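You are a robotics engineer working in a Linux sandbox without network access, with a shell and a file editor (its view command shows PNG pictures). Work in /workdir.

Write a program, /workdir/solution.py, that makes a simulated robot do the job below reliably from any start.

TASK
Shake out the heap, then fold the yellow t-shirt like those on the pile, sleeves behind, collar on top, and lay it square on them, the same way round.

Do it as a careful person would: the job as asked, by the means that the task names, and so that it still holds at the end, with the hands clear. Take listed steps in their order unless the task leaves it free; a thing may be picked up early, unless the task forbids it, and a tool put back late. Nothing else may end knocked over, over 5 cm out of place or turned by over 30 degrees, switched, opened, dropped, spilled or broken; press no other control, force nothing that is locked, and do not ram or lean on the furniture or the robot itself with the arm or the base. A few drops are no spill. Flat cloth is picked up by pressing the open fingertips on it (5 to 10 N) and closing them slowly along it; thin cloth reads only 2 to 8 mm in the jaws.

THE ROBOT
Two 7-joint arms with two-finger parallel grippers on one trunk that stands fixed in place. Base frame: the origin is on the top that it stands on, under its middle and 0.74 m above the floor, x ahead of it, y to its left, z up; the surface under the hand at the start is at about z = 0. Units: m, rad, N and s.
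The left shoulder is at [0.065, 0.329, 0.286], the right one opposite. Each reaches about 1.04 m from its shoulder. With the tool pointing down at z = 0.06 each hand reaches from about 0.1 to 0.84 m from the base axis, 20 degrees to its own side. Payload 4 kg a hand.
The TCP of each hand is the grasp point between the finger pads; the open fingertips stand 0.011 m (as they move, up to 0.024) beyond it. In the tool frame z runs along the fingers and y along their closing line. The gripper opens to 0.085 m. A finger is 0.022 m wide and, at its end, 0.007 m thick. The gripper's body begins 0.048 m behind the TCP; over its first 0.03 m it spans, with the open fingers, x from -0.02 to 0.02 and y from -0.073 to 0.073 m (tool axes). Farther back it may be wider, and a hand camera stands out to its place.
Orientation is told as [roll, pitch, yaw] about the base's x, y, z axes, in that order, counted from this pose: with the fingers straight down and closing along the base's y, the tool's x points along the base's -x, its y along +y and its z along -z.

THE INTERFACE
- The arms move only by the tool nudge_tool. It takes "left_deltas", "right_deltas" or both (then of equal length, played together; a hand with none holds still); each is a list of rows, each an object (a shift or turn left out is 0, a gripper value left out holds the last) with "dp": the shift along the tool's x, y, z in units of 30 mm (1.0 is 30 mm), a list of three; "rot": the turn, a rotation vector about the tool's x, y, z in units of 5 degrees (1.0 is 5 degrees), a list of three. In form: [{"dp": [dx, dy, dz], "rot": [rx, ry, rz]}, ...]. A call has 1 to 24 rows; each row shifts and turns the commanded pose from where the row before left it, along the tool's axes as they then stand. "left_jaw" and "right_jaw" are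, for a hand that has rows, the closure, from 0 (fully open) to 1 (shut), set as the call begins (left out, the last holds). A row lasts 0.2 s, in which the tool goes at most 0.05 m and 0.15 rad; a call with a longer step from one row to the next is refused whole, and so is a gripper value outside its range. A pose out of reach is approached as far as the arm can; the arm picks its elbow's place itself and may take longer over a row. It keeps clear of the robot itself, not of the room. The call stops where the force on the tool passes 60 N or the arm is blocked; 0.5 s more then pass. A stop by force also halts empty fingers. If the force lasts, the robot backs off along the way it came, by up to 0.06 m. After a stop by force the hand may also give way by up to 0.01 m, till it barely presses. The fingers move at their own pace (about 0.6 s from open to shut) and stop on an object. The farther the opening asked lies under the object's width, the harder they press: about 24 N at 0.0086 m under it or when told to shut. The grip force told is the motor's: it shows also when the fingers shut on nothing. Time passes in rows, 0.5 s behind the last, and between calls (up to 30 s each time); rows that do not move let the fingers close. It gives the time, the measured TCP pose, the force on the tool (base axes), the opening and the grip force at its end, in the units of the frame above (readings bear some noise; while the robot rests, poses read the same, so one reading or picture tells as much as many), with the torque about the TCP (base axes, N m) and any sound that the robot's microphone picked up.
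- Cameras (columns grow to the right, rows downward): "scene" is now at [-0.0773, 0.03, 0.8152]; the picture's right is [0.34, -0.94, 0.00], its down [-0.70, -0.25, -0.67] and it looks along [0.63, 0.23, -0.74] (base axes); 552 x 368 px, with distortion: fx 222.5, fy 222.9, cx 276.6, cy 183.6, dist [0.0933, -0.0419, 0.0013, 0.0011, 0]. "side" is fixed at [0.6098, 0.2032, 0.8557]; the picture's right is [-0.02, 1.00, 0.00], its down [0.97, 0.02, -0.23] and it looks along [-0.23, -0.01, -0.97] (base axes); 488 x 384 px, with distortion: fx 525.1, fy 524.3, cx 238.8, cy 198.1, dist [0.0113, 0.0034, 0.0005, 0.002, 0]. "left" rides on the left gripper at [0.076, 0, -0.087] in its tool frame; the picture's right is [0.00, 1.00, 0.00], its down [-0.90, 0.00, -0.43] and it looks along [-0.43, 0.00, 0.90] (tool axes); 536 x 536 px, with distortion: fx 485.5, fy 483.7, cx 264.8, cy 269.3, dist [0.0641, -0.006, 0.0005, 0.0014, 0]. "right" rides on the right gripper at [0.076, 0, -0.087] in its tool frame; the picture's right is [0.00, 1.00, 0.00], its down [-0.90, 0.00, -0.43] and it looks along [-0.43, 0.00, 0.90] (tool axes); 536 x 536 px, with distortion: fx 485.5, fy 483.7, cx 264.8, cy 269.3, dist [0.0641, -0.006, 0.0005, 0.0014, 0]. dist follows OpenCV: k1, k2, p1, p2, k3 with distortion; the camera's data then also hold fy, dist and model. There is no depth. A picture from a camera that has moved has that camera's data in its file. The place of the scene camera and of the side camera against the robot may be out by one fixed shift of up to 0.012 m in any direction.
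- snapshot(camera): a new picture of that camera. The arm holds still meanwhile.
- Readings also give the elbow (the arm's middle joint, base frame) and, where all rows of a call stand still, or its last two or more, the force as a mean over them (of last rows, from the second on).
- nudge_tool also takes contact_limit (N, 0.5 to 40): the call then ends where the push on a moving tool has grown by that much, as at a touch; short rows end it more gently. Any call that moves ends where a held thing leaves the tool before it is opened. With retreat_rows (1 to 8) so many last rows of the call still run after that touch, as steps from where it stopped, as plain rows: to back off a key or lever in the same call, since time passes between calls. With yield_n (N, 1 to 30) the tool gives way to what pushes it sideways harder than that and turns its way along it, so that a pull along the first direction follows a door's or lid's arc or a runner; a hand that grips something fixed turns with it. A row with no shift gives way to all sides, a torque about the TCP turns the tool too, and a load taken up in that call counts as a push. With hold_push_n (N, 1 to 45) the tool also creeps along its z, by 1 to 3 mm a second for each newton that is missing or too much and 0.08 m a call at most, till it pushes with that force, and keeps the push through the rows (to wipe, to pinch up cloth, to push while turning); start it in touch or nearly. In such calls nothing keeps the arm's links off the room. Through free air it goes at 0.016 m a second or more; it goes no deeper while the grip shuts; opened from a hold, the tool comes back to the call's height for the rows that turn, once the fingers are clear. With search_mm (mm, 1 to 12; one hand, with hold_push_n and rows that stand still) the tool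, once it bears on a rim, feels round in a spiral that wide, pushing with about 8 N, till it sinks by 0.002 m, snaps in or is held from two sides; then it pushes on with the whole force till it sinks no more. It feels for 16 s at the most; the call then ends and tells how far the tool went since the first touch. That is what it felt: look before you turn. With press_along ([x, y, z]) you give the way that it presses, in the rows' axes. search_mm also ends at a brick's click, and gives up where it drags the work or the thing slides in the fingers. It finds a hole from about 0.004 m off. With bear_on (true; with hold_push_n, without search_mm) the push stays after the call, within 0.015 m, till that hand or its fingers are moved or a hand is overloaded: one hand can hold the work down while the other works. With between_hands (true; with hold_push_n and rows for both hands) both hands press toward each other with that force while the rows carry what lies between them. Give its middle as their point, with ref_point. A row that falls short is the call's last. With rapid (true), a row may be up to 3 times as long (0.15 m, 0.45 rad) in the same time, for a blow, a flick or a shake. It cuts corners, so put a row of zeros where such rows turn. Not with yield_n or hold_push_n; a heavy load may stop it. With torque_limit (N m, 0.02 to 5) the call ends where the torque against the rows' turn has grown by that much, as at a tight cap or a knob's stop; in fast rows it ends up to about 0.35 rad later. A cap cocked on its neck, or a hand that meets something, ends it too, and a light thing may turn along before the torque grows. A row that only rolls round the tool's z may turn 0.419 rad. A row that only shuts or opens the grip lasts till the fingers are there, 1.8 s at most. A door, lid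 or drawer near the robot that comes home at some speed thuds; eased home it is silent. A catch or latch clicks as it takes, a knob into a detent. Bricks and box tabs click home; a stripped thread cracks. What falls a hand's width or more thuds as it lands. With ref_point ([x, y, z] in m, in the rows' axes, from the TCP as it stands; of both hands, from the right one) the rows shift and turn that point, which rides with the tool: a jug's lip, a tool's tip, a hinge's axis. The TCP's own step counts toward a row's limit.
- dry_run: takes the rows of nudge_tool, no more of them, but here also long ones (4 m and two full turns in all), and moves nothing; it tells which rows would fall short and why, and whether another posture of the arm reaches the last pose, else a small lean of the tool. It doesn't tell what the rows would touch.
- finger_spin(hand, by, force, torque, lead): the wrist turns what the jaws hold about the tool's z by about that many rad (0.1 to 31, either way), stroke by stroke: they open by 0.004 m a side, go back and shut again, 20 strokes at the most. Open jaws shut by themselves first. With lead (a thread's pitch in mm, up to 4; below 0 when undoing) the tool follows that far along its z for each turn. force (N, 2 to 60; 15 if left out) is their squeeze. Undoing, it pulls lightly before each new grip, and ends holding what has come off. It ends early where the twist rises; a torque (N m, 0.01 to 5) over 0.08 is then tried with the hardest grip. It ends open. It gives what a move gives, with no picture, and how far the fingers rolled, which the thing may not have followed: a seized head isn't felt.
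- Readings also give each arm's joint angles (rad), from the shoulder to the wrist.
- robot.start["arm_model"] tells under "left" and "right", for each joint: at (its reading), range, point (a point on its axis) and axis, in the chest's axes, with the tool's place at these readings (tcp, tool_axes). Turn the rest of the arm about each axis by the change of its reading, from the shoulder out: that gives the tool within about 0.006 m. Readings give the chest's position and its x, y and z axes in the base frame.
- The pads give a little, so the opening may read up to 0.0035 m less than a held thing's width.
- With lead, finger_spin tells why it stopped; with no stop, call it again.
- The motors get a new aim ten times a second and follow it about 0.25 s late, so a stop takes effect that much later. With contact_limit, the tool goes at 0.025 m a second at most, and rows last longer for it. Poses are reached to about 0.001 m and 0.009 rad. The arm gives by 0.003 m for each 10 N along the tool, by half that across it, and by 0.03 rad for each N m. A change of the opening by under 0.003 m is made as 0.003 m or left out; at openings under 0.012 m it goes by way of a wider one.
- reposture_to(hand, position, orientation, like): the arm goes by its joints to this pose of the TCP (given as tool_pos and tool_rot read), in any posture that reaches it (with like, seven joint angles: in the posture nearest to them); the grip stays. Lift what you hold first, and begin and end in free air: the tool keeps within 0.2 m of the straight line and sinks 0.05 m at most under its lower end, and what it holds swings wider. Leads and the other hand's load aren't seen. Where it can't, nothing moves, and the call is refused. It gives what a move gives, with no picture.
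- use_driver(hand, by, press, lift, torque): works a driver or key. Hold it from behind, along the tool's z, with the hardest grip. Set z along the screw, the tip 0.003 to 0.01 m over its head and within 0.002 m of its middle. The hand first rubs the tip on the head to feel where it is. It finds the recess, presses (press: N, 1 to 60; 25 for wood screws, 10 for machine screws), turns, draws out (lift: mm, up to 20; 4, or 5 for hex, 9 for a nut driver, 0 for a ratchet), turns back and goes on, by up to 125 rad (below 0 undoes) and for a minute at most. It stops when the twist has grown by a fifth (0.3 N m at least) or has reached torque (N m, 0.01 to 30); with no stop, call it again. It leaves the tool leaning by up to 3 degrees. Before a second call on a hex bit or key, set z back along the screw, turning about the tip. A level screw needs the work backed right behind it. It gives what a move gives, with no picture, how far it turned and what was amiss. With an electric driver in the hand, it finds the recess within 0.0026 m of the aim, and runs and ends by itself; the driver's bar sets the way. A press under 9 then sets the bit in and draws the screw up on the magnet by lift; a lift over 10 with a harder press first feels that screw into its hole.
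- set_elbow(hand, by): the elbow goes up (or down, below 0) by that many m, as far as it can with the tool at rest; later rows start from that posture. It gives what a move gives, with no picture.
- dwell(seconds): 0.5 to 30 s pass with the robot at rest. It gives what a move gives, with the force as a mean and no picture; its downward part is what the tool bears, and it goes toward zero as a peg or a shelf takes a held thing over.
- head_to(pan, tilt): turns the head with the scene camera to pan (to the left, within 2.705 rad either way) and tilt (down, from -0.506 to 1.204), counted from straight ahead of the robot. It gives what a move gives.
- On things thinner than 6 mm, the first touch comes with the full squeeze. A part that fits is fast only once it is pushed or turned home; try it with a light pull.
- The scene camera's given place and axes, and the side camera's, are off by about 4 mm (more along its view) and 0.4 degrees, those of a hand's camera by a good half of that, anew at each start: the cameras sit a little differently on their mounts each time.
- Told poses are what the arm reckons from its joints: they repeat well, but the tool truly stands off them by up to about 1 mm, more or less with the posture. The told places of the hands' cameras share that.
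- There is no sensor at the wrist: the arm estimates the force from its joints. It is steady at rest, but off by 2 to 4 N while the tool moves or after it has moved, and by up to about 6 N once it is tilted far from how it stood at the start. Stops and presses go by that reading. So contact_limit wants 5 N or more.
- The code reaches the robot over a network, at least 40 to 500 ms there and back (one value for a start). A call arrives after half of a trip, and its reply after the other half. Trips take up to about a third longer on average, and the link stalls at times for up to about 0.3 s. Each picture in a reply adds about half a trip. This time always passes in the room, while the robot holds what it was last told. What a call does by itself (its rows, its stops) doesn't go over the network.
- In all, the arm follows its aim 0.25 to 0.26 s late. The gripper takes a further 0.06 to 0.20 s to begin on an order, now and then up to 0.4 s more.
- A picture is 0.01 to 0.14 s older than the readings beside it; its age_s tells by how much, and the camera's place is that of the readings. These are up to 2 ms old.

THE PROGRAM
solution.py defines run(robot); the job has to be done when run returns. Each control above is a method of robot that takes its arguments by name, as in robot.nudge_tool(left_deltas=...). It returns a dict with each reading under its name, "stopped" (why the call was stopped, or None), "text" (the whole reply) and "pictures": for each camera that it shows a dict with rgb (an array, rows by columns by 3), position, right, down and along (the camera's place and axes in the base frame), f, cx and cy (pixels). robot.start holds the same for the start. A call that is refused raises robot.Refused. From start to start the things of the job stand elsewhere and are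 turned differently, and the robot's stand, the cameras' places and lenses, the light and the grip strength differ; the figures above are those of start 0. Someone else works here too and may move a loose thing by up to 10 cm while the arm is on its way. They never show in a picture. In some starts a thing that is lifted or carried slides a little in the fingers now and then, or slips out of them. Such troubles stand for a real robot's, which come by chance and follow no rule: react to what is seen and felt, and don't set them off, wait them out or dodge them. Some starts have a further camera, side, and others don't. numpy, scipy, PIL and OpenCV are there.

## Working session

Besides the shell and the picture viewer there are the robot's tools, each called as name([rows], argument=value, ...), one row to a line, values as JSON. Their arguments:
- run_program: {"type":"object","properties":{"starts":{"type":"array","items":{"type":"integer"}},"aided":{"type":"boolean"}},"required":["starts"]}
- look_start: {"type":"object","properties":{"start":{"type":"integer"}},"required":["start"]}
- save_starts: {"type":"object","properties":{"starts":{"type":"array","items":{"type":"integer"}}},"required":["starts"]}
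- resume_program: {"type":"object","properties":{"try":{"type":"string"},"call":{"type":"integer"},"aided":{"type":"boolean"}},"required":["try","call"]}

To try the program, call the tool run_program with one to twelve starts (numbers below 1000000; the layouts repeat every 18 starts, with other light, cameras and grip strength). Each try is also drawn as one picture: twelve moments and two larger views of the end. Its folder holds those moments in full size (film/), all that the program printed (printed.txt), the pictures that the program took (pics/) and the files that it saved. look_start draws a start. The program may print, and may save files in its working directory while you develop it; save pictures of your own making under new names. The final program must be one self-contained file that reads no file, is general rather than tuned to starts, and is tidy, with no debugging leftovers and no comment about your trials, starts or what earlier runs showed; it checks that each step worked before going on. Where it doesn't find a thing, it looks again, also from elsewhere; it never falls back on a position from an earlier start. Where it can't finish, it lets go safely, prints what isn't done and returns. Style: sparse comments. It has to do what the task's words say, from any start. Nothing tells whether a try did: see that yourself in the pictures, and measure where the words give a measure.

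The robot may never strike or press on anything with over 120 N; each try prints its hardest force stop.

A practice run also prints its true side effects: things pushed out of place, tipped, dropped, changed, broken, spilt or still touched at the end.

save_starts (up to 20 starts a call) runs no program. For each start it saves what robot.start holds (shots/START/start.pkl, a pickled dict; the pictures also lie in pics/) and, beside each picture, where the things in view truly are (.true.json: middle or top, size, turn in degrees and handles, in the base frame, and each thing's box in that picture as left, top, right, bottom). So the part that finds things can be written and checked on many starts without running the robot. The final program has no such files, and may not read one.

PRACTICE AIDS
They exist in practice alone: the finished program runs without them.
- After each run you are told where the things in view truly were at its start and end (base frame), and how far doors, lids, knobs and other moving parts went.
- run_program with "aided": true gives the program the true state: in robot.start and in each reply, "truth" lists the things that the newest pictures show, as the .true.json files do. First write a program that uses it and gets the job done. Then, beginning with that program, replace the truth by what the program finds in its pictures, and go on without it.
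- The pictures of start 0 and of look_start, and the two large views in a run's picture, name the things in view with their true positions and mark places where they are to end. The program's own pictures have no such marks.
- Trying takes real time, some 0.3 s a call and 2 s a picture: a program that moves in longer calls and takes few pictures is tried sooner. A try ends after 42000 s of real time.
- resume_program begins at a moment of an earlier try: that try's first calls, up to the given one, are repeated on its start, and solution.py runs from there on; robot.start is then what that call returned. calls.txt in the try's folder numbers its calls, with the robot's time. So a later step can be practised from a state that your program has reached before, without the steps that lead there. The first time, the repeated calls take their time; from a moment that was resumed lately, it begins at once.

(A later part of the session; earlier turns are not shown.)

```bash
cd /workdir/dev; cat src/5_job.py
```

```text
UPRIGHT = (0.0, 0.0)
PATIENCE = 600                    # s after which nothing is begun anew
TOP_LAYERS = 0.005                # the greatest opening with only the packet's upper half in the jaws
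ALL_LAYERS = 0.0057               # the least one that is sure to hold all of it
ALOFT = 0.49                      # height of the fingertips with the shirt hanging clear of all things
STRETCH = 0.004                   # how far each hand draws a held edge outward, to keep it straight


class Hands:
    """Looking, pinching and carrying."""

    def __init__(self, robot):
        self.robot, self.arms = robot, Arms(robot)
        self.room = self.cloth = self.pile = self.line = self.collar = None
        self.yaws = {}

    def view(self, camera):
        reply = self.robot.snapshot(camera=camera)
        return View(camera, reply['pictures'][camera], self.arms.last)

    def look(self, left, right=None, height=0.58, aside=0.1):
        targets = {'left': left, 'right': left if right is None else right}
        poses = choose({h: look_options(h, targets[h], height, aside) for h in HANDS}, 0.06)[0]
        self.arms.travel(poses, {h: FULL for h in HANDS})
        self.arms.unwind(0.5)
        self.arms.settle({})
        return [self.view(h) for h in HANDS]

    def survey(self):
        """Looks over the table, from more places while the shirt or the pile is missing."""
        views = []
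        for x, left, right in ((0.35, 0.42, -0.15), (0.55, 0.15, -0.45), (0.22, 0.55, 0.0)):
            views += self.look(vec(x, left), vec(x, right)) + [self.view('scene')]
            try:
                self.room = self.room or Room(views)
                self.cloth = Cloth(views, grown(self.room.top, 0.03))
                self.room.update(views, self.cloth)
                if self.pile is None or not (self.cloth.mask & self.pile.mask).any():
                    self.pile = Pile(views, 0.05)
                return
            except Trouble as trouble:
                missing = trouble
        raise missing

    def see_pile(self):
        for _ in range(3):
            near = self.pile.middle
            try:
                self.pile = Pile(self.look(near, height=0.5, aside=0.2))
            except Trouble:
                self.survey()
                continue
            if norm(self.pile.middle - near) < 0.04:
                return
        raise Trouble('the pile is not in sight')

    def see_cloth(self, near=None, z=0.003):
        near = self.cloth.middle if near is None else near
        for _ in range(3):
            views = self.look(near)
            try:
                self.cloth = Cloth(views, grown(self.room.top, 0.03), z)
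            except Trouble:
                self.survey()
            else:
                self.room.update(views, self.cloth)
                if self.cloth.whole:
                    return
            near = self.cloth.middle

    def misfit(self, camera, mask, colour, z, margin, within):
        """The area on which a new picture shows bare table where a thing was, or its colour beside it."""
        *hsv, seen = self.view(camera).on(z)
        rim = grown(mask, margin) & grown(~mask, margin)
        return area(seen & within & ~rim & np.where(mask, green(*hsv), colour(*hsv)))

    def level(self, point):
        """The height of what the cloth rests on."""
        return self.pile.top if sample(grown(self.pile.mask, 0.01), point) else 0.0

    def depth(self, edge, inward, gap, level):
        """How far within the edge a pinch has to begin, to stay on the pile or off other things."""
        depths = np.arange(0, 0.031 if level else 0.016, 0.005)
        edges = edge + inward * depths[:, None]
        if level:
            bad = sample(grown(~self.pile.mask, 0.008), edges + inward * gap)
        else:
            bad = sample(grown(self.room.things, 0.012), edges - inward * 0.007)
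        return depths[-1 if bad.all() else bad.argmin()]

    def pinch(self, grips, gap=0.028, later=None, hover=0.08, scoop=0.08, centred=False):
        """Takes the cloth at its edge; a grip is the point on the edge, the way inward and the slack in that way."""
        arms, options = self.arms, {}
        level = {h: self.level(edge + inward * gap) for h, (edge, inward, _) in grips.items()}
        depth = max(self.depth(edge, inward, gap, level[h]) for h, (edge, inward, _) in grips.items())
        for h, (edge, inward, slack) in grips.items():
            q, cost = pinch_options(h, edge + inward * (depth + gap - 0.003), inward, slack, later[h] if later else (),
                                    0.0 if level[h] else scoop, gap, centred)
            options[h] = self.room.weigh((shifted(q, level[h] * 1.1), cost))
        low = {h: q for h, q in choose(or_parked(options), ROOM, lift=hover)[0].items() if h in grips}
        above = {h: shifted(low[h], hover) if h in low else parked(h) for h in HANDS}
        arms.travel(above, {h: gap for h in low})
        if arms.wound_up(1.3):
            arms.move([{h: shifted(above[h], 0.1) for h in low}])
            arms.unwind(1.3)
            arms.move([above])
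        arms.raise_elbows()
        for h in low:
            near = (norm(GRID - grips[h][0], axis=-1) < 0.07) & (self.cloth.mask | ~self.room.things)
            if self.misfit(h, self.cloth.mask, yellow, level[h] + 0.006, 0.012, near) > 0.0018:
                raise Missed('the shirt has been moved')
        arms.move([{h: shifted(low[h], dz) for h in low} for dz in (0.014, 0.002)], [0.04, 0.006])
        arms.call([{h: shifted(arms.aim[h], 0, k * slide(low[h][3], grips[h][1], gap)) for h in low}
                   for k in [0] * (8 if any(level.values()) else 3) + [0.5, 1]], hold_push_n=7)
        arms.call([{h: shifted(arms.aim[h], 0.0001 * k) for h in low} for k in (1, 2, 3, 4)], {h: 0.0 for h in low})
        self.yaws, self.collar = {h: low[h][3] for h in low}, None
        if not all(0.0006 < arms.opening(h) < 0.025 for h in low):
            self.let_go(np.zeros(2), gap)
            raise Missed('a pinch came up empty')
        if len(low) == 2:
            self.line = unit(self.tip('left') - self.tip('right'))

    def tip(self, h):
        return fingertips(self.arms.aim[h])[:2]

    def held(self):
        """The middle between the hands, and their span."""
        return (self.tip('left') + self.tip('right')) / 2, norm(self.tip('left') - self.tip('right'))

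    def poses(self, targets, before=None):
        """Poses of the holding hands; a target is a point for the fingertips, the turn since the pinch and a lean."""
        before = before or self.arms.aim
        return choose({h: self.room.weigh(carry_options(h, point, self.yaws[h] + turn, lean, before[h]))
                       for h, (point, turn, lean) in targets.items()}, ROOM, before=before)[0]

    def route(self, stops):
        """Stages for both hands on one edge; a stop is its middle, the line to the left hand, span, height and lean."""
        stages, before = [], None
        for middle, line, span, z, lean in stops:
            before = self.poses({h: (vec(*(middle + SIDE[h] * line * span / 2), z), swing(self.line, line), lean)
                                 for h in HANDS}, before)
            stages.append(before)
        return stages

    def turning(self, start, end, line, span, z):
        """Stops that carry the hanging shirt from start to end and turn it to the line."""
        now = self.tip('left') - self.tip('right')
        turn = swing(now, line)
        steps = max(abs(turn) / 0.5, norm(end - start) / 0.2)
        return [(start + (end - start) * k, heading(bearing(now) + turn * k), span, z, UPRIGHT)
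                for k in np.linspace(0, 1, 2 + int(steps))]

    def fold_over(self, ends, way, lean, sweep):
        """Takes the held edge over in an arc, along the way, to each hand's end; after an early slip it goes back."""
        starts, pinched = {h: vec(*self.tip(h), 0) for h in ends}, {h: self.arms.aim[h] for h in ends}

        def target(h, k):
            ahead, rise = (1 - math.cos(k * math.pi)) / 2, 0.42 * math.sin(k * math.pi)
            point = starts[h] + (ends[h] - starts[h]) * vec(ahead, ahead, k) + UP * rise * norm(ends[h] - starts[h])
            # The fold mirrors the cloth in the jaws, so a hand that pinched askew turns as far the other way.
            turn = -wrap(2 * (self.yaws[h] - bearing(perp(way)))) * ahead
            sideways = pinched[h][4:] @ heading(self.yaws[h])
            return point, turn, sideways * heading(self.yaws[h] + turn) - way * lean * k * k

        stages = []
        for k in np.arange(1, 7) / 6:
            stages.append(self.poses({h: target(h, k) for h in ends}, stages[-1] if stages else None))
        try:
            self.arms.move(stages, 0.035, holding=True)
        except Slipped:
            if all(norm(self.tip(h) - starts[h][:2]) < 3 * norm(self.tip(h) - ends[h][:2]) for h in ends):
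                self.arms.move([{h: shifted(q, 0.006) for h, q in pinched.items()}], 0.035)
                self.let_go(-way)
                raise Missed('the shirt slipped out of a hand') from None
            self.arms.move(stages[-1:], 0.035)
        self.let_go(way, sweep=sweep)

    def let_go(self, away, gap=0.03, sweep=(0.018, 0.013)):
        """Opens, and draws the fingers away and up by the sweep, so that the held edge falls flat."""
        aims = {h: self.arms.aim[h] for h in self.yaws}
        dips = {h: 0.002 + gap / 2 * abs(axes(q)[2, 1]) for h, q in aims.items()}
        steps = (0.4, 0, 0), (0.8, 0, 0), (1, 0.002, 0), (1, sweep[0] / 2, sweep[1] / 2), (1, *sweep)
        stages = [{h: shifted(q, dips[h] * k + dz, away * d) for h, q in aims.items()} for k, d, dz in steps]
        stages.append(self.poses({h: (fingertips(q) + vec(*away * 0.01, 0.055), q[3] - self.yaws[h], q[4:])
                                  for h, q in stages[-1].items()}, stages[-1]))
        self.yaws = {}
        with contextlib.suppress(OutOfReach):
            self.arms.move(stages, jaws={h: gap for h in aims})

    def put_down(self):
        """Lowers whatever the hands hold to where it last lay, and lets go."""
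        if not self.yaws:
            return
        tips = np.array([fingertips(self.arms.aim[h]) for h in self.yaws])
        places = tips[:, :2] - tips[:, :2].mean(0) + self.cloth.middle
        for z in (tips[:, 2].max(), self.level(self.cloth.middle) + 0.04):
            poses = self.poses({h: (vec(*place, z), 0, UPRIGHT) for h, place in zip(self.yaws, places)})
            with contextlib.suppress(Trouble, self.robot.Refused):
                self.arms.move([poses], 0.035)
        with contextlib.suppress(Trouble, self.robot.Refused):
            self.let_go(np.zeros(2), 0.05)


class Job(Hands):
    """The steps of the job."""

    def __init__(self, robot):
        super().__init__(robot)
        self.frame = self.packet = self.sides = None
        self.hem_half = self.hem_length = self.deep = None

    def lay(self, grips, gap, hover, lay, frame, line):
        """Lifts the shirt by two points, shakes it and draws it down into the frame, the left hand along the line."""
        arms, span, hang = self.arms, lay.span, lay.hang
        end, way = frame.at(lay.held), frame.way * np.sign(LENGTH / 2 - lay.held)
        start = end - way * (hang + 0.035)
        turn = swing(grips['left'][0] - grips['right'][0], line)
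        self.pinch(grips, gap, later={h: [(p + SIDE[h] * line * span / 2, turn) for p in (start, end)] for h in HANDS},
                   hover=hover)
        middle, narrow = self.held()
        centre, aloft = self.cloth.middle, (start + end) / 2
        stops = [((2 * middle + centre) / 3, self.line, min(narrow, span), self.level(middle) + 0.13, UPRIGHT)]
        if narrow < span - 0.02:
            arms.move(self.route(stops + [(centre, self.line, narrow, ALOFT, UPRIGHT)]))
            apart = arms.rows(self.route([(centre, self.line, span, ALOFT, UPRIGHT)]), 0.03, 0.1)
            stops = []
            if not arms.call(apart, contact_limit=9):
                span = max(narrow, self.held()[1] - 0.03)
        arms.move(self.route(stops + self.turning(centre, aloft, line, span, ALOFT)))
        arms.raise_elbows()
        shakes = [(aloft + way * d, line, span, ALOFT, UPRIGHT) for d in (0.05, -0.05, 0.05, -0.05, 0.05, 0)]
        arms.move(self.route(shakes), 0.149, rapid=True)
        down = [(start, line, span, hang + 0.02, UPRIGHT), (start + way * 0.05, line, span, hang - 0.04, UPRIGHT),
                (end - way * 0.04, line, span, 0.03, -0.3 * way), (end, line, span, 0.005, -0.5 * way)]
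        arms.move(self.route(down), [0.045, 0.045, 0.045, 0.02])
        self.let_go(way, sweep=(0.032, 0.002))
        self.frame = frame
        self.see_cloth(frame.at(hang / 2))

    def lay_out(self, grips, gap, lay):
        """Lays the shirt so that its hem can be taken next."""
        frame = self.room.place(lay, self.room.place(FROM_HEM))
        self.lay(grips, gap, 0.13, lay, frame, frame.across)

    def shake_out(self, again):
        """Lifts the shirt by two far tips; done again, one of them is the tip that hung lowest."""
        points = self.cloth.outline
        taken = sample(grown(self.room.things, 0.008), points + 0.02 * unit(self.cloth.middle - points))
        left, right = (5 * over(norm(points - SHOULDER[h][:2], axis=1) - 0.82) + taken for h in HANDS)
        score = gaps(points, points) - left[:, None] - right - (points[:, None, 1] < points[:, 1])
        if again:
            low = points @ self.frame.way
            score += 2 * np.maximum(low[:, None], low)
        a, b = points[list(np.unravel_index(score.argmax(), score.shape))]
        self.lay_out({'left': (a, unit(b - a), 0.5), 'right': (b, unit(a - b), 0.5)}, 0.035, FROM_TIPS)

    def lay_from_collar(self, collar, misses):
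        """Lifts the shirt by its collar, so that folds fall open and the seams come back to the sides."""
        edges = [self.cloth.edge(collar.at(0.1, k * 0.056), collar.way, 0.15) for k in (1, -1)]
        if any(edge is None for edge in edges):
            raise Missed('the shirt has been moved')
        edges = min((edges, edges[::-1]), key=lambda e: self.room.pinch_cost(dict(zip(HANDS, e)), collar.way, 0.5))
        gap = 0.025 + 0.006 * misses
        self.lay_out({h: (edge, -collar.way, 0.5) for h, edge in zip(HANDS, edges)}, gap, FROM_COLLAR)

    def lay_from_hem(self, hem, flip):
        """Lifts the shirt by its hem's corners and lays it flat, the other side up if asked; tells whether it could."""
        edges = {}
        for side in (1, -1):
            outward = side * hem.across
            corner = self.cloth.tip(hem.at(0, side * HALF), hem.way + outward, 0.05) - 0.016 * outward
            edge = self.cloth.edge(corner - hem.way * 0.03, hem.way, 0.05)
            edges[side] = corner if edge is None else edge
        direct = -1 if flip else 1
        points = {k: {h: edges[k * SIDE[h]] for h in HANDS} for k in (1, -1)}
        cost, side = min((8 * (k != direct) + self.room.pinch_cost(points[k], hem.way, 0.5), k) for k in points)
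        if cost > 30 or sample(grown(self.room.things, 0.008), np.array([*edges.values()]) - 0.02 * hem.way).any():
            return False
        frame = self.room.place(FROM_HEM, mirrored=side != direct)
        grips = {h: (point, -hem.way, 0.5) for h, point in points[side].items()}
        self.lay(grips, 0.03, 0.08, FROM_HEM, frame, frame.across * side * direct)
        return True

    def spread(self):
        """Shakes the shirt out and gets it to lie flat on its front."""
        def look():
            self.see_cloth(z=self.level(self.cloth.middle) + 0.003)

        self.frame, done = None, []
        look()
        for left in range(9, -1, -1):
            hem, score = find_hem(self.cloth, self.frame)
            opened_out = self.cloth.area > 0.11
            found = score > 0.75 and (opened_out or done[-1:] != ['hem'])
            if found:
                self.frame = hem.fitted(self.cloth)
                face_up = self.cloth.motif > 0.0012 and hem.local(self.cloth.outline)[0].max() > 0.39
                if lies_flat(self.cloth, self.frame) and not face_up and self.frame.way[0] > -0.1:
                    return
                if done[-2:] == ['hem', 'hem']:
                    self.collar = self.frame.other_end()
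            if not left or self.arms.last['time'] > PATIENCE:
                break
            try:
                if self.collar:
                    collar, self.collar = self.collar, None
                    self.attempt(lambda misses: self.lay_from_collar(collar, misses), look)
                    done.append('collar')
                elif done and found and self.lay_from_hem(hem, face_up):
                    done.append('hem')
                else:
                    self.shake_out(done[-1:] == ['tips'])
                    done.append('tips')
            except Missed:
                look()
        raise Trouble('the shirt would not lie flat')

    def refit(self):
        self.see_cloth(self.frame.at(LENGTH / 2))
        self.frame = self.frame.fitted(self.cloth, self.sides.values())
        self.collar = self.frame.other_end()

    def attempt(self, step, look_again):
        """Does a step, which is told how often it has missed, with a fresh look after each miss."""
        for misses in range(4):
            try:
                return step(misses)
            except Missed:
                look_again()
        raise Trouble('the shirt could not be pinched')

    def fold_in(self, side, s):
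        """Takes a side's edge at s with one hand and folds it onto the back."""
        frame, inward = self.frame, -side * self.frame.across
        edge = frame.at(s, side * frame.side(self.cloth, side, s)[0])
        hand = self.room.best_hand(edge + 0.01 * inward, inward)[1]
        self.pinch({hand: (edge, inward, 0.3)})
        s, t = frame.local(self.tip(hand))
        s, line, z = (min(s, 0.024), FOLD - 0.007, 0.011) if s < 0.08 else (s, FOLD + 0.007, 0.018)
        end = vec(*frame.at(s, t - side * 2 * max(side * t - line, 0.018)), z)
        self.fold_over({hand: end}, inward, 0.2, (0.024, 0.009))

    def fold_sleeve(self, side):
        frame = self.frame
        tip = self.cloth.tip(frame.at(0.36, side * SLEEVE), side * frame.across - 0.6 * frame.way, 0.08)
        self.fold_in(side, np.clip(frame.local(tip)[0] - 0.022, 0.31, 0.37))

    def tuck_in(self, side):
        """Folds in what sticks out farthest on a side, as a rule the hem's corner; tells whether there was anything."""
        frame = self.frame
        s = np.arange(0.015, 0.39, 0.005)
        reach = np.convolve(frame.side(self.cloth, side, s), np.ones(3) / 3, 'same')
        if reach.max() < FOLD + 0.022:
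            return False
        s = s[reach.argmax()]
        if s < 0.08:
            corner = self.cloth.tip(frame.at(s, side * reach.max()), frame.way + side * frame.across, 0.08)
            s = frame.local(corner)[0] + 0.021
        self.fold_in(side, s)
        return True

    def fold_side(self, side):
        """Folds a side onto the back, first its sleeve and then the rest."""
        self.sides[side] = np.empty((0, 2))
        self.attempt(lambda _: self.fold_sleeve(side), self.refit)
        self.refit()
        for _ in range(3):
            if not self.attempt(lambda _: self.tuck_in(side), self.refit):
                break
            self.refit()
        if not lies_folded(self.cloth, self.frame, side):
            raise Trouble('a side did not fold straight')
        s = FOLDED_SIDE[:, 0]
        self.sides[side] = np.c_[s, self.frame.side(self.cloth, side, s)]

    def fold_across(self):
        """Folds the collar end over onto the hem, holding the shoulders together with their flaps."""
        frame = self.frame = self.frame.fitted(self.cloth, (FOLDED_SIDE, FOLDED_SIDE))
        if not all(lies_folded(self.cloth, frame, k) for k in (1, -1)):
            raise Trouble('the sides did not fold straight')
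        self.hem_half = {h: frame.side(self.cloth, SIDE[h], vec(0.02, 0.035)).mean() for h in HANDS}
        t = np.array([k * np.clip(frame.side(self.cloth, k, 0.385)[0] - 0.018, 0.06, 0.08) for k in (1, -1)])
        edges = frame.at(frame.ends(self.cloth, t)[1], t)
        later = {h: [(frame.at(0.0, SIDE[h] * GRIP), 0.0)] for h in HANDS}
        self.pinch({h: (edge, frame.way, 0.3) for h, edge in zip(HANDS, edges)}, 0.043, later, scoop=0.11)
        ends = {h: vec(*frame.at(0.0245, frame.local(self.tip(h))[1] + SIDE[h] * STRETCH), 0.015) for h in HANDS}
        self.fold_over(ends, frame.way, 0.1, (0.056, 0.007))

    def fold(self):
        self.sides = {1: OPEN_SIDE, -1: OPEN_SIDE}
        self.fold_side(1)
        self.fold_side(-1)
        self.attempt(lambda _: self.fold_across(), self.refit)

    def see_packet(self, near, way):
        self.see_cloth(near, self.level(near) + 0.015)
        self.packet = Packet(self.cloth, way)
        self.collar = Frame(self.packet.middle + self.packet.way * self.packet.length / 2, self.packet.way)
        if not self.packet.like(self.pile):
            raise Trouble('the folded shirt is not like those on the pile')

    def stroke_collar(self):
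        """Strokes a collar end that stands up over the hem, just clear of the cloth under it."""
        frame, stages = self.frame, []
        for s, z in ((0.075, 0.09), (0.07, 0.042), (0.025, 0.028), (-0.04, 0.027), (-0.045, 0.08)):
            points = {h: vec(*frame.at(s, SIDE[h] * 0.064), z) for h in HANDS}
            options = {h: self.room.weigh(carry_options(h, points[h], closing_yaw(h, frame.way))) for h in HANDS}
            stages.append(choose(options, ROOM, before=stages[-1] if stages else None)[0])
        self.arms.travel(stages[0], {h: 0.015 for h in HANDS})
        self.arms.raise_elbows()
        self.arms.move(stages[1:], 0.025)

    def bring_packet(self, fold, way, span, hang):
        """Carries the hanging packet over the place for its fold."""
        stops = self.turning(self.held()[0], fold, perp(way), span, self.pile.top + hang + 0.035)
        self.arms.move(self.route(stops), 0.035, holding=True)
        self.arms.raise_elbows()

    def lay_packet(self, fold, way, span, hang, level, skip=0):
        """Sets the packet's fold down and draws the collar end down along the way, till it lies taut.

        A deep pinch is opened higher up with the fingers pointing ahead, so that its edge springs out before it lands.
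        """
        arms = self.arms
        arc = [(1.54, 1, 0), (1.1, 0.93, 0.008), (0.7, 0.9, 0.008), (0.35, 0.91, 0.008)][skip:-1 if self.deep else None]
        ahead, height, lean = (-0.013, 0.052, 0.65) if self.deep else (0.008, 0.013, -0.6)
        stops = [(fold + way * k * hang * math.cos(a), z + k * hang * math.sin(a), math.cos(a)) for a, k, z in arc]
        stops.append((fold + way * (hang + ahead), height, 1))
        arms.move(self.route([(middle, perp(way), span, level + z, lean * k * way) for middle, z, k in stops]), 0.03)
        if not self.deep:
            self.let_go(way, 0.04)
            return
        arms.call([{h: shifted(arms.aim[h], 0.001) for h in HANDS}], {h: FULL for h in HANDS})
        self.yaws = {}
        with contextlib.suppress(OutOfReach):
            arms.move([{h: shifted(arms.aim[h], 0.04) for h in HANDS}])

    def pinch_packet(self, misses):
        """Takes the packet at its collar end, deep enough to have the hem that lies hidden under it."""
        pile, packet, frame = self.pile, self.packet, self.packet.frame
        grips = {h: SIDE[h] * np.clip(self.hem_half[h] - 0.018 - 0.003 * misses, 0.058, 0.077) for h in HANDS}
        edges = frame.ends(self.cloth, [*grips.values()], -0.16)[0]
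        inner = max(packet.length / 2 - self.hem_length, edges.max()) + 0.038 + 0.006 * misses
        gap = np.clip(inner - edges.min() + 0.003, 0.054 + 0.006 * misses, 0.074)
        outer, self.deep = max(edges.min(), inner - gap + 0.003), gap > 0.064
        turn = swing(frame.across, perp(pile.way))
        later = {h: [(Frame(pile.middle, pile.way).at(s, grips[h]), turn) for s in (-0.1, 0.1)] for h in HANDS}
        self.pinch({h: (frame.at(outer, grips[h]), -frame.way, 0.3) for h in HANDS}, gap, later,
                   scoop=0.15, centred=True)
        if misses < 2 and min(self.arms.opening(h) for h in HANDS) < TOP_LAYERS:
            self.let_go(frame.way, 0.04)
            raise Missed('a hand has not got all the layers')

    def hem_dropped(self, h):
        """Whether the hand's camera shows cloth ahead of the lifted collar end, where only a fallen hem can be."""
        frame, z = Frame(self.held()[0], perp(self.line)), fingertips(self.arms.aim[h])[2]
        view = self.view(h)
        hue, sat, val, _ = view.on(z - 0.1)
        camera = vec(*view.picture['position'])
        collar = 0.022 + (0.022 - frame.local(camera[:2])[0]) * 0.1 / (camera[2] - z)
        s, t = frame.local(GRID)
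        ahead = (s > max(collar, 0.03) + 0.015) & (s < 0.16) & (np.abs(t) < 0.13)
        return area(ahead & opened(yellow(hue, sat, val) & (sat > 0.6), 0.004)) > 0.0013

    def carry_packet(self, misses):
        """Lifts the packet by all its layers and lays it on the pile; where a layer slips, it is put back."""
        arms, pile, packet, frame = self.arms, self.pile, self.packet, self.packet.frame
        self.pinch_packet(misses)
        least = {h: min(0.8 * arms.opening(h), ALL_LAYERS) for h in HANDS}
        middle, span = self.held()
        s, t = frame.local(middle)
        hang, fold = packet.length / 2 - s, frame.at(packet.length / 2, t)
        arc = 0.92 * hang * heading(vec(0.35, 0.7, 1.1))
        rise = [(fold + frame.way * ahead, self.line, span, z, UPRIGHT) for ahead, z in arc]
        arms.move(self.route(rise), 0.035, holding=True)
        if misses < 2 and any(arms.opening(h) < least[h] or self.hem_dropped(h) for h in HANDS):
            self.lay_packet(fold, frame.way, span, hang, 0.0, skip=2)
            raise Missed('a layer slipped out of a hand')
        span += 2 * STRETCH
        place = Frame(pile.middle, pile.way).at(max(packet.length, pile.length) / 2 - 0.005, t)
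        self.bring_packet(place, pile.way, span, hang)
        around = grown(pile.mask, 0.11)
        if misses < 3 and any(self.misfit(h, pile.mask, blue, pile.top, 0.025, around) > 0.0007 for h in HANDS):
            self.bring_packet(fold, frame.way, span, hang)
            self.lay_packet(fold, frame.way, span, hang, 0.0)
            raise Missed('the pile has been moved')
        self.lay_packet(place, pile.way, span, hang, pile.top)

    def pat(self):
        """Presses the shirt on the pile flat."""
        arms, pile = self.arms, self.pile
        for s in (-0.06, 0.01):
            points = {h: vec(*Frame(pile.middle, pile.way).at(s, SIDE[h] * 0.056), pile.top + 0.015) for h in HANDS}
            options = {h: carry_options(h, points[h], arms.aim[h][3]) for h in HANDS}
            low = choose(options, ROOM, lift=0.055, before=arms.aim)[0]
            above = {h: shifted(low[h], 0.055) for h in HANDS}
            arms.move([above, low], [0.045, 0.02], {h: 0.05 for h in HANDS})
            arms.call([dict(arms.aim)] * 4, hold_push_n=5)
            arms.move([above], 0.03)

    def stack(self):
        """Lays the packet on the pile and checks how it lies."""
        def look():
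            self.see_pile()
            self.see_packet(self.frame.at(0.1), self.frame.way)

        look()
        if self.packet.collar_lack() > 0.012:
            with contextlib.suppress(OutOfReach):
                self.stroke_collar()
            look()
        s, t = self.frame.local(self.packet.middle)
        self.hem_length = s + self.packet.length / 2
        self.hem_half = {h: half - SIDE[h] * t for h, half in self.hem_half.items()}
        self.attempt(self.carry_packet, look)
        with contextlib.suppress(OutOfReach):
            self.pat()
        self.see_packet(self.pile.middle, self.pile.way)
        if np.abs(self.packet.beyond(self.pile)).max() > TOLERANCE or not self.packet.fills(self.pile):
            raise Trouble('the folded shirt is not square on the pile')
        if self.packet.creases() > 0.0008 or self.packet.collar_lack() > 0.02:
            raise Trouble('the folded shirt is not smooth')
```

```bash
cd /workdir/dev; cat src/3_shape.py src/6_run.py; cat src/4_plan.py
```

```text
# The shirt's own frame: s runs from the hem to the collar, t across it.

LENGTH, HALF, SLEEVE = 0.436, 0.158, 0.21
CHEST = 0.16                      # from the motif's middle to the collar's tips
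FOLD = 0.094                      # half the packet's width
TOLERANCE = 0.03                  # in the packet's size and place, with what the cameras add
TOP_EDGE = ([0, 0.03, 0.054, 0.064, 0.137, SLEEVE], LENGTH - vec(0.015, 0.011, 0, 0.01, 0.042, 0.07))
OPEN_SIDE = np.linspace((0.03, HALF + 0.001), (0.21, HALF + 0.006), 19)
FOLDED_SIDE = np.linspace((0.05, FOLD), (0.38, FOLD), 19)


def top_edge(t):
    return np.interp(np.abs(t), *TOP_EDGE)


class Frame:
    """Where the shirt lies: the middle of its hem, and the way from the collar to the hem."""

    def __init__(self, hem, way):
        self.hem, self.way, self.across = hem, way, perp(way)

    def at(self, s, t=0.0):
        return self.hem - np.multiply.outer(s, self.way) + np.multiply.outer(t, self.across)

    def local(self, points):
        return (self.hem - points) @ self.way, (points - self.hem) @ self.across

    def other_end(self):
        return Frame(self.at(LENGTH), -self.way)

    def fitted(self, cloth, sides=(OPEN_SIDE, OPEN_SIDE)):
        """The frame moved so that the shirt's ends, and the known points (s, |t|) of its two sides, fit the cloth."""
        inner = cv2.distanceTransform(cloth.mask.astype(np.uint8), cv2.DIST_L2, 5)
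        outer = cv2.distanceTransform((~cloth.mask).astype(np.uint8), cv2.DIST_L2, 5)
        distance = (outer - inner) * CELL
        edges = []
        for side, known in zip((1, -1), sides):
            t = np.arange(0.005, 0.135 if known is OPEN_SIDE else FOLD - 0.015, 0.01)
            edges += [np.c_[0 * t, side * t], np.c_[top_edge(t), side * t], known * (1, side)]
        edges = np.concatenate(edges)

        def moved(x):
            way = heading(bearing(self.way) + x[2] / 0.2)
            return Frame(self.at(LENGTH / 2) + x[:2] + way * LENGTH / 2, way)

        def misfit(x):
            return map_coordinates(distance, ((moved(x).at(*edges.T) - CORNER) / CELL).T, order=1, mode='nearest')

        x = np.zeros(3)
        for scale in (0.015, 0.004):
            x = least_squares(lambda y: misfit(y - 1), x + 1, loss='soft_l1', f_scale=scale, diff_step=1e-3).x - 1
        return moved(x)

    def side(self, cloth, side, s):
        """How far the cloth reaches to one side at each s."""
        points = [cloth.edge(self.at(a), side * self.across, 0.3) for a in np.atleast_1d(s)]
        return np.array([0.0 if p is None else side * self.local(p)[1] for p in points])

    def ends(self, cloth, t, start=-0.08):
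        """The least and the greatest s of the cloth at each t."""
        s = np.arange(start, 0.55, 0.001)
        inside = [s[cloth.covers(self.at(s, a + 0 * s))] for a in np.atleast_1d(t)]
        return np.array([(a.min(), a.max()) if len(a) else (0.0, 0.0) for a in inside]).T


def corners(cloth):
    points = cv2.approxPolyDP(cloth.outline.astype(np.float32), 0.005, True)[:, 0].astype(float)
    ring = heading(np.arange(24) * math.pi / 12) * 0.025
    return points[cloth.covers(points[:, None] + ring).mean(1) < 0.45]


def find_hem(cloth, expected=None):
    """The nearly straight edge between two square corners that is most like the hem, and how like it is."""
    best, found, points = 0.0, None, corners(cloth)
    t, s = np.linspace(-1, 1, 21), np.linspace(0.02, 0.15, 8)
    for i, a in enumerate(points):
        for b in points[:i]:
            half = norm(a - b) / 2
            if not 0.85 < half / HALF < 1.08:
                continue
            way = perp(unit(a - b))
            frame = Frame((a + b) / 2, way * np.sign(way @ (a - cloth.middle)))
            edge = max((cloth.covers(frame.at(0.016 - bow * (1 - t * t), t * (half - 0.02)))
                        & ~cloth.covers(frame.at(-0.014 - bow * (1 - t * t), t * half))).mean() - 3 * abs(bow)
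                       for bow in (-0.012, 0, 0.012, 0.024))
            sides = [(cloth.covers(frame.at(s, k * (half - 0.015 - 0.1 * s)))
                      & ~cloth.covers(frame.at(s, k * (half + 0.015 + 0.15 * s)))).mean() for k in (1, -1)]
            score = edge * (0.5 + 0.25 * sum(sides)) - 0.5 * abs(half / HALF - 1)
            if expected is not None and expected.way @ frame.way > 0.9 and norm(expected.hem - frame.hem) < 0.1:
                score += 0.15
            if score > best:
                best, found = score, frame
    return found, best


def lies_flat(cloth, frame):
    """Whether the body lies spread out with both sleeves beside it."""
    t, s = np.linspace(-0.12, 0.12, 13), np.arange(0.03, 0.21, 0.02)
    low, high = frame.ends(cloth, t)
    sides = np.array([frame.side(cloth, k, s) for k in (1, -1)])
    sleeves = [frame.side(cloth, k, np.arange(0.27, 0.38, 0.02)).max() for k in (1, -1)]
    return (np.abs(low).max() < 0.02 and np.abs(high - top_edge(t)).max() < 0.022
            and np.abs(sides - HALF - 0.03 * s).max() < 0.022 and min(sleeves) > 0.178)


def lies_folded(cloth, frame, side):
    """Whether the shirt has its full length and a straight fold on that side; the hem's half may be narrower."""
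    t, s = vec(-0.04, 0, 0.04), np.arange(0.04, 0.39, 0.02)
    low, high = frame.ends(cloth, t)
    wider = frame.side(cloth, side, s) - FOLD
    return (np.abs(low).max() < 0.03 and np.abs(high - top_edge(t)).max() < 0.03
            and wider.max() < 0.027 and (wider > np.where(s < 0.2, -0.042, -0.03)).all())


class Packet:
    """The folded shirt: its middle, size and the way that its collar points, which is near the given one."""

    def __init__(self, cloth, way):
        ways = heading(bearing(way) + np.arange(-0.3, 0.3, 0.005))
        spans = [np.subtract(*np.percentile(cloth.outline @ w.T, [93, 7], axis=0)) for w in (ways, perp(ways))]
        self.way = ways[np.argmin(spans[0] + 2 * spans[1])]
        self.middle, self.length, self.width = box(cloth.outline, self.way)
        self.cloth, self.frame = cloth, Frame(self.middle, self.way)

    def like(self, pile):
        """Whether it is square, front up and of the pile's size."""
        return (self.cloth.motif > 0.0015 and self.cloth.area > 0.8 * self.length * self.width
                and max(abs(self.width - pile.width), abs(self.length - pile.length)) < TOLERANCE)

    def collar_lack(self):
        """How much shorter the front is above its motif than on a shirt whose collar end lies flat."""
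        return CHEST - self.length / 2 - (self.middle - self.cloth.motif_middle) @ self.way

    def creases(self):
        """The area of its front on which every view shows the shading of a ridge."""
        front = ~grown(~self.cloth.mask, 0.022) & (self.frame.local(GRID)[0] > 0.065 - self.length / 2)
        shaded = []
        for view in self.cloth.views:
            *hsv, seen = view.on(self.cloth.z)
            plain = (front & seen & ~grown(~yellow(*hsv), 0.008)).astype(np.float32)
            light = plain * np.log(hsv[2] + 0.02)
            fine, broad = (blurred(light, size) / np.maximum(blurred(plain, size), 1e-3) for size in (0.003, 0.02))
            shaded.append(area(plain * np.abs(fine - broad) > 0.05))
        return min(shaded)

    def fills(self, pile):
        """Whether the cloth reaches into both corners of its fold and leaves no strip of the pile bare."""
        ends = self.frame.at(self.length / 2, vec(-0.5, 0.5) * self.width)
        return sample(grown(self.cloth.mask, 0.028), ends).all() and grown(self.cloth.mask, 0.034)[pile.mask].all()

    def beyond(self, pile):
        """How far each corner lies outside the pile's edges, along it and across it."""
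        signs = np.array([(1, 1), (1, -1), (-1, -1), (-1, 1)])
        points = self.middle + (signs * (self.length, self.width) / 2) @ [self.way, perp(self.way)]
        reach = (points - pile.middle) @ np.array([pile.way, perp(pile.way)]).T * signs
        return reach - vec(pile.length, pile.width) / 2


def run(robot):
    job = Job(robot)
    steps = {'found': job.survey, 'shaken out': job.spread, 'folded': job.fold, 'laid neatly on the pile': job.stack}
    for tries_left in range(3, -1, -1):
        undone = list(steps)
        try:
            while undone:
                steps[undone[0]]()
                undone.pop(0)
            break
        except (Trouble, robot.Refused) as trouble:
            job.put_down()
            if not tries_left or job.arms.last['time'] > PATIENCE:
                print(f"The yellow t-shirt is not {', not '.join(undone)}: {trouble}.")
                break
    with contextlib.suppress(Trouble, robot.Refused):
        job.arms.travel({h: parked(h) for h in HANDS})


GRIP = 0.072                      # from the middle to each hand at the collar end
ROOM = 0.02                       # between the arms, where they work side by side


class Lay:
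    """A way to lay the shirt: half its outline, the s of the hands, their span and its hanging length.

    The pinches that follow are points (s, t), mirrored in t: at its sides for one hand, and with a weight
    at its ends for both.
    """

    def __init__(self, half, held, span, hang, ends, sides=()):
        self.outline = np.array(half + [(s, -t) for s, t in half[::-1]])
        self.held, self.span, self.hang, self.ends = held, span, hang, ends
        self.sides = [(s, k * t) for s, t in sides for k in (1, -1)]


AT_HEM, AT_COLLAR, AT_PACKET = (0.0, 0.14, 1.0), (0.42, GRIP, 1.0), (-0.018, GRIP, 2.0)
FLAT = [(-0.005, 0.16), (0.22, 0.168), (0.27, 0.195), (0.365, 0.21), (0.44, 0.06)]
FROM_TIPS = Lay([(-0.03, 0.19), (0.2, 0.2), (0.33, 0.22)], 0.31, 0.40, 0.31, [AT_HEM])
FROM_COLLAR = Lay(FLAT, 0.42, 0.125, 0.42, [AT_HEM, AT_COLLAR])
FROM_HEM = Lay(FLAT, 0.021, 0.285, 0.425, [AT_COLLAR, AT_PACKET], [(0.025, 0.15), (0.35, 0.195)])


class Room:
    """The table's top and where other things stand on it."""

    def __init__(self, views):
        self.top = find_table(views)
        self.things = np.zeros_like(self.top)

    def update(self, views, cloth):
        bare, seen = vote(views, green, 0.0)
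        shown = seen & (vote(views, yellow, 0.003)[0] < 0.2) & ~grown(cloth.mask, 0.004)
        self.things = np.where(shown, opened(self.top & shown & (bare < 0.3), 0.008), self.things)

    def weigh(self, options):
        """Adds to each pose's cost how near the hand comes to the table and the things on it."""
        q, cost = options
        hand = q[:, None, :3] + HAND_BALLS[1:, :3] @ np.swapaxes(axes(q), 1, 2)
        level = 0.06 * sample(self.things, hand[..., None, :2] + heading(np.arange(6)) * 0.015).any(-1)
        return q, cost + (over(level + HAND_BALLS[1:, 3] - 0.008 - hand[..., 2]).max(1) / 0.006) ** 2

    def pinch_cost(self, points, inward, slack):
        """How hard it is to pinch at each hand's point; arms that would cross count as hard."""
        options = {h: self.weigh(pinch_options(h, p, inward, slack)) for h, p in points.items()}
        paths = [np.linspace(SHOULDER[h][:2], points.get(h, parked(h)[:2]), 30) for h in HANDS]
        return choose(or_parked(options), ROOM, 25, 0.1)[1] + 25 * (gaps(*paths).min() < 0.03)

    def best_hand(self, point, inward):
        """The cost of a pinch by the hand that finds it easier, and that hand."""
        return min((self.pinch_cost({h: point}, inward, 0.3), h) for h in HANDS)

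    def cost(self, frame, lay):
        """How hard the arms would find the pinches on a shirt that lies there."""
        ends = [weight * self.pinch_cost({h: frame.at(max(s, 0.02), SIDE[h] * t) for h in HANDS}, frame.way, 0.3)
                for s, t, weight in lay.ends]
        return 2 * sum(ends) + sum(self.best_hand(frame.at(*point), frame.across)[0] for point in lay.sides)

    def crowding(self, lay, ways):
        """For each way and each place of the hem on a 1 cm grid, how much of the shirt would lie badly."""
        cost = (4.0 * self.things + 4.0 * ~self.top + 3 * (GRID[..., 0] < 0.02)).astype(np.float32)
        for post in (*SHOULDER.values(), vec(0.02, 0, 0), vec(0.06, 0, 0)):
            cost[norm(GRID - post[:2], axis=-1) < 0.055] = 4
        cost, charts = cv2.blur(cost, (5, 5))[::5, ::5], []
        touched = [(s, k * t, weight) for s, t, weight in lay.ends + [(lay.held, lay.span / 2, 1)] for k in (1, -1)]
        touched += [(s, t, 1) for s, t in lay.sides]
        cells = np.moveaxis(np.indices((111, 111)), 0, -1) * 0.01
        for way in ways:
            frame = Frame(vec(0.55, 0.55), way)
            kernel = np.zeros(cells.shape[:2], np.float32)
            cv2.fillPoly(kernel, [np.int32(np.round(frame.at(*lay.outline.T) / 0.01))[:, ::-1].copy()], 1)
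            for s, t, weight in touched:
                kernel += 8 * weight * over(1 - norm(cells - frame.at(s, t), axis=-1) / 0.045)
            charts.append(cv2.filter2D(cost, -1, kernel, borderType=cv2.BORDER_REPLICATE) / 20)
        return np.array(charts)

    def place(self, lay, like=None, mirrored=False):
        """The best frame to lay the shirt in, with the left hand at t > 0 unless mirrored."""
        half = lay.span / 2 * (-1 if mirrored else 1)
        ways, hems = heading(np.radians(np.arange(0, 360, 10))), GRID[::5, ::5]
        crowd = self.crowding(lay, ways)
        if like:
            crowd += [15 * norm(Frame(hems, w).at(0.2) - like.at(0.2), axis=-1) ** 2 + 1 - w @ like.way for w in ways]
        k, i, j = np.nonzero(crowd < crowd.min() + 25)
        frames, crowd = Frame(hems[i, j], ways[k]), crowd[k, i, j]
        guess = crowd + sum(np.minimum(*(pinch_guess(h, frames.at(*point), frames.across) for h in HANDS))
                            for point in lay.sides)
        for s, t, weight in lay.ends + [(lay.held, half, 1)]:
            guess += weight * sum(pinch_guess(h, frames.at(s, SIDE[h] * t), frames.way) for h in HANDS)
            guess += 8 * over(-0.1 - frames.way[:, 0] * np.sign(t))
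        best, found = np.inf, None
        for _ in range(30):
            n = guess.argmin()
            if guess[n] > best - 0.5:
                break
            frame = Frame(frames.hem[n], frames.way[n])
            drawn = frame.way * np.sign(LENGTH / 2 - lay.held)
            ends = {h: carry_options(h, vec(*frame.at(lay.held, SIDE[h] * half) + 0.04 * drawn, 0.03),
                                     SIDE[h] * math.pi, -0.5 * drawn) for h in HANDS}
            cost = crowd[n] + self.cost(frame, lay) + choose({h: self.weigh(ends[h]) for h in HANDS})[1]
            if max(guess[n], cost) < best:
                best, found = max(guess[n], cost), frame
            guess[(k == k[n]) & (norm(frames.hem - frame.hem, axis=1) < 0.021)] = np.inf
        return found
```

```bash
cd /workdir/dev; cat fe.py; cat st.py; cat sw.py; nproc; ls /workdir/runs/032_start423
```

```text
# runs without a log: python3 fe.py RUN starts -> flat/strip/packet/final sheet and measures
from vl import *
def bare(f):
    p=load(f); v=View.__new__(View); v.camera=f.split('_')[-1][:-4]; v.picture=p; v.maps={}; v.n=int(os.path.basename(f)[:3]); v.file=f
    r,c=p['rgb'].shape[:2]; v.clear=np.zeros((r,c),np.uint8); v.clear[2:-2,2:-2]=1
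    y,x=(np.mgrid[:r,:c]-vec(p['cy'],p['cx'])[:,None,None])/p['f']; v.clear[(y>0.12)&(np.abs(x)>0.32)]=0
    return v
def pairs(run):
    fs=[f for f in sorted(glob.glob(run+'/pics/*.png')) if '/000_' not in f and 'scene' not in f]; out=[]
    for a,b in zip(fs,fs[1:]):
        if a.endswith('left.png') and b.endswith('right.png') and all(json.load(open(x[:-3]+'json'))['position'][2]>0.405 for x in (a,b)): out.append([bare(a),bare(b)])
    return out
ALL=np.ones(GRID.shape[:2],bool)
def truepile(S):
    b=lay.truth(int(S)%18)['folded blue t-shirt']; P=Pile.__new__(Pile); P.middle=np.array(b['centre'][:2]); P.way=heading(math.radians(b['yaw']+90)); P.top,P.length,P.width=0.052,0.229,0.189
    return P
if __name__=='__main__':
    px=int(os.environ.get('PX',300)); ims=[]
    for S in sys.argv[2:]:
        Ls=pairs(f'../runs/{sys.argv[1]}_start{S}'); T=truepile(S); L=Ls[-1]
        P=[Pile(x) for x in Ls[::-1][1:4] if x[0].picture['position'][2]<0.55 and abs(x[0].picture['position'][2]-0.5)*abs(x[0].picture['position'][2]-0.42)<1e-3 and area(vote(x,blue,0.044)[0]>0.4)>0.025][0]
        K=Packet(Cloth(L,ALL,P.top+0.015),P.way)
        print(S,'size %.0f x %.0f (pile seen %.0f x %.0f) fill %.2f turn %+.1f crease %.1f'%(K.length*1e3,K.width*1e3,P.length*1e3,P.width*1e3,K.cloth.area/K.length/K.width,math.degrees(wrap(bearing(K.way)-bearing(T.way))),K.creases()*1e4),'corners vs seen pile',(K.beyond(P)*1e3).round().astype(int).tolist(),'worst vs true %.0f'%(np.abs(K.beyond(T)).max()*1e3))
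        for v in L:
            u,w=project(v.picture,vec(*T.middle,0.06))[0].astype(int); im=np.pad(v.picture['rgb'][...,::-1],((200,200),(200,200),(0,0)))[w+60:w+340,u+60:u+340]
            im=cv2.resize(im,(px,px),interpolation=cv2.INTER_CUBIC); cv2.putText(im,S,(3,18),0,0.6,(0,0,0),2); ims.append(im)
    sheet(ims,4)
from fe import *
ims=[]
px=int(os.environ.get('PX',340))
def crop(v,c,z,half):
    u,w=project(v.picture,vec(*c,z))[0].astype(int); im=np.pad(v.picture['rgb'][...,::-1],((300,300),(300,300),(0,0)))[w+300-half:w+300+half,u+300-half:u+300+half]
    return cv2.resize(im,(px,px),interpolation=cv2.INTER_CUBIC)
for S in sys.argv[1:]:
    run=sorted(glob.glob(f'../runs/*_start{S}'))[-1]
    Ls=pairs(run)
    A=[area(blob(vote(L,yellow,0.005)[0]>0.5)) for L in Ls]
    i=[k for k in range(2,len(A)) if 0.06<A[k]<0.095 and k+2<len(A) and 0.025<A[k+2]<0.052 and A[k+1]<0.052][0]
    for L,half in ((Ls[i],210),(Ls[i+2],125)):
        c=Cloth(L,ALL,0.01).middle
        for v in L:
            im=crop(v,c,0.01,half); cv2.putText(im,f'{S} #{v.n}',(3,18),0,0.6,(0,0,0),2); ims.append(im)
sheet(ims,4)
# strip widths before the cross fold, and the packet's side profile after it (strip frame)
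from cf import *
def one(run):
    Ls=pairs(run); out=[]
    for n,qs,tips in low(run)[:6]:
        bef=[L for L in Ls if L[0].n<n][-1]; aft=[L for L in Ls if L[0].n>n]; C=Cloth(bef,ALL)
        if not(0.06<C.area<0.095) or C.motif>0.001: continue
        mid=(tips[0]+tips[1])[:2]/2; way=unit(C.middle-mid); f=Frame(C.middle+way*0.21,way).fitted(C,(FOLDED_SIDE,FOLDED_SIDE))
        S=vec(0.015,0.03,0.06,0.1,0.15,0.2,0.25,0.3,0.35,0.39)
        r=lambda a:' '.join('%3.0f'%(x*1e3) for x in a)
        C1=Cloth(aft[1],ALL,0.015); S1=vec(0.015,0.03,0.06,0.1,0.17)
        st=[f.local(fingertips(shifted(q,0,slide(q[3],f.way,0.043)))[:2]) for q in qs]
        out.append('%s L %s | R %s || packet L %s R %s motif t %+.0f grips %+.0f %+.0f'%(run[-3:],r(f.side(C,1,S)),r(f.side(C,-1,S)),r(f.side(C1,1,S1)),r(f.side(C1,-1,S1)),f.local(C1.motif_middle)[1]*1e3,st[0][1]*1e3,st[1][1]*1e3))
        break
    return out
if __name__=='__main__':
    for r in Pool(2).map(one,sorted(sum([glob.glob(f'../runs/{r}_start*') for r in sys.argv[1:]],[]))): print(*r)
2
calls.txt
film
film.png
pics
printed.txt
solution.py
```

```bash
cd /workdir/dev; time python3 sw.py 030 032
```

```text
387 L  86  89  90  93  96  98  98  96  95  92 | R  89  88  89  94  98 101 100  97  92  88 || packet L  93  94  94  96 101 R  85  86  90  94 103 motif t -2 grips +74 -68
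396 L  75  80  84  86  89  89  88  88  86  80 | R  83  81  83  87  91  92  87  87  87  84 || packet L  90  88  86  91  92 R  79  76  81  85  90 motif t +4 grips +62 -68

398 L  81  84  88  91  94  96  95  95  91  86 | R  88  89  90  92  94  95  95 105  81  76 || packet L  89  90  92  93  98 R  77  80  84  88  91 motif t +6 grips +69 -60
399 L  87  91  93  94  92  92  92  92  90  93 | R  82  83  88  94  94  96  95  91  87  79 || packet L  93  93  95  96  95 R  79  81  89  92  98 motif t +4 grips +73 -63
402 L  86  85  84  88  87  87  86  86  87  90 | R  81  82  84  86  89  91  90  88  86  82 || packet L  86  87  84  92  84 R  79  80  82  86  93 motif t -1 grips +70 -67
403 L  95  95  95  97  97  96  93  93  95  93 | R  86  87  91  94  97  98  96 101  93  85 || packet L  93  95  95  97  97 R  83  83  90  94  95 motif t +8 grips +76 -70
404 L  89  90  91  93  96  93  91  89  89  87 | R  88  87  90  92  96  94  92  90  88  86 || packet L  87  90  91  96  99 R  86  82  82  85  86 motif t +4 grips +71 -69
407 L  83  87  87  91  92  92  91  88  86  83 | R  85  86  91  94  93  92  92  90  91  88 || packet L  79  82  87  91  92 R  87  88  91  94  94 motif t +2 grips +65 -68
408 L  89  88  91  94  97  97  94  94  89  83 | R  91  90  91  93  96  97  95  91  89  87 || packet L  89  88  90  96  96 R  84  85  89  92  96 motif t -1 grips +68 -69
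412 L  81  87  90  93  92  89  87  86  87  84 | R  92  90  90  91  92  91  90  89  86  81 || packet L  86  89  90  94  95 R  81  89  88  89  89 motif t +4 grips +67 -62
413 L  86  92  93  94  93  92  92  91  94  88 | R  92  91  93  94  93  94  95  92  88  85 || packet L  84  88  89  92  90 R  88  89  91  94  99 motif t -2 grips +70 -66
418 L  89  92  98 100 102  99  96  97  96  94 | R  97  98  95  99 100 100  97  96  95  90 || packet L  94  94 102 103 100 R  97  98  99 101 100 motif t -2 grips +76 -75
419 L 109 108 107 106 103 101 100 100 101 102 | R  95  99  99 103 103 101  98  96  95  93 || packet L 111 110 109 110 108 R  93  94  99 103 103 motif t -2 grips +81 -74
420 L  91  89  87  89  92  94  94  92  89  85 | R  83  84  89  91  94  95  93  91  91  84 || packet L  87  87  92  94  98 R  86  84  85  89  91 motif t +5 grips +66 -69
421 L  89  90  94  91  90  90  87  87  88  89 | R  87  85  86  87  89  94  94  93  90  85 || packet L  89  90  92  95 102 R  83  83  84  86  83 motif t +10 grips +73 -67
422 L 101  99  99 101 101  99  97  95  95  92 | R 102 102 102 100  98  98  98  96  98  95 || packet L  99  99  97  99  98 R  98  98 100 100  98 motif t +5 grips +73 -80
423 L  95  96  99 100  99  95  94  92  93  93 | R  92 102  95  98 100 100  97  94  91  87 || packet L  95  96  96  98  93 R 101 113 106 109 104 motif t +2 grips +75 -67
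424 L  88  90  92  95  95  95  92  94  96  97 | R  82  85  91  94  94  97  97  96  92  88 || packet L  96  96  92  95  96 R  88  87  85  88  91 motif t +4 grips +77 -72
425 L 101  98  96  92  93  95  92  94  93  91 | R  76  81  91  93  96  97  95  93  92  87 || packet L  98  98  96  96  99 R  84  85  84  89  91 motif t +7 grips +72 -69
426 L  89  90  92  94  92  93  91  90  88  86 | R  90  89  84  89  94  93  92  89  87  80 || packet L  91  92  93  94  94 R  83  84  88  91  96 motif t -1 grips +70 -63
427 L  87  88  90  91  93  93  93  94  94  93 | R  80  82  84  90  92  92  94  94  94  91 || packet L  89  90  90  93  94 R  91  89  89  90  90 motif t +3 grips +73 -73
428 L  88  89  92  91  91  91  89  90  89  89 | R  82  85  88  91  92  93  89  89  87  85 || packet L  90  94  92  93  95 R  75  80  86  89  92 motif t +5 grips +73 -61
429 L  81  89  92  96  95  94  91  87  88  86 | R  96  95  96  96  95  92  89  86  81  77 || packet L  96  97  96  96  87 R  90  90  94  98  98 motif t -3 grips +69 -59
real	0m6.227s
user	0m9.887s
sys	0m1.123s
```

```bash
cd /workdir/dev; PX=300 python3 st.py 419 423 425 429
```

```text
(no output)
```

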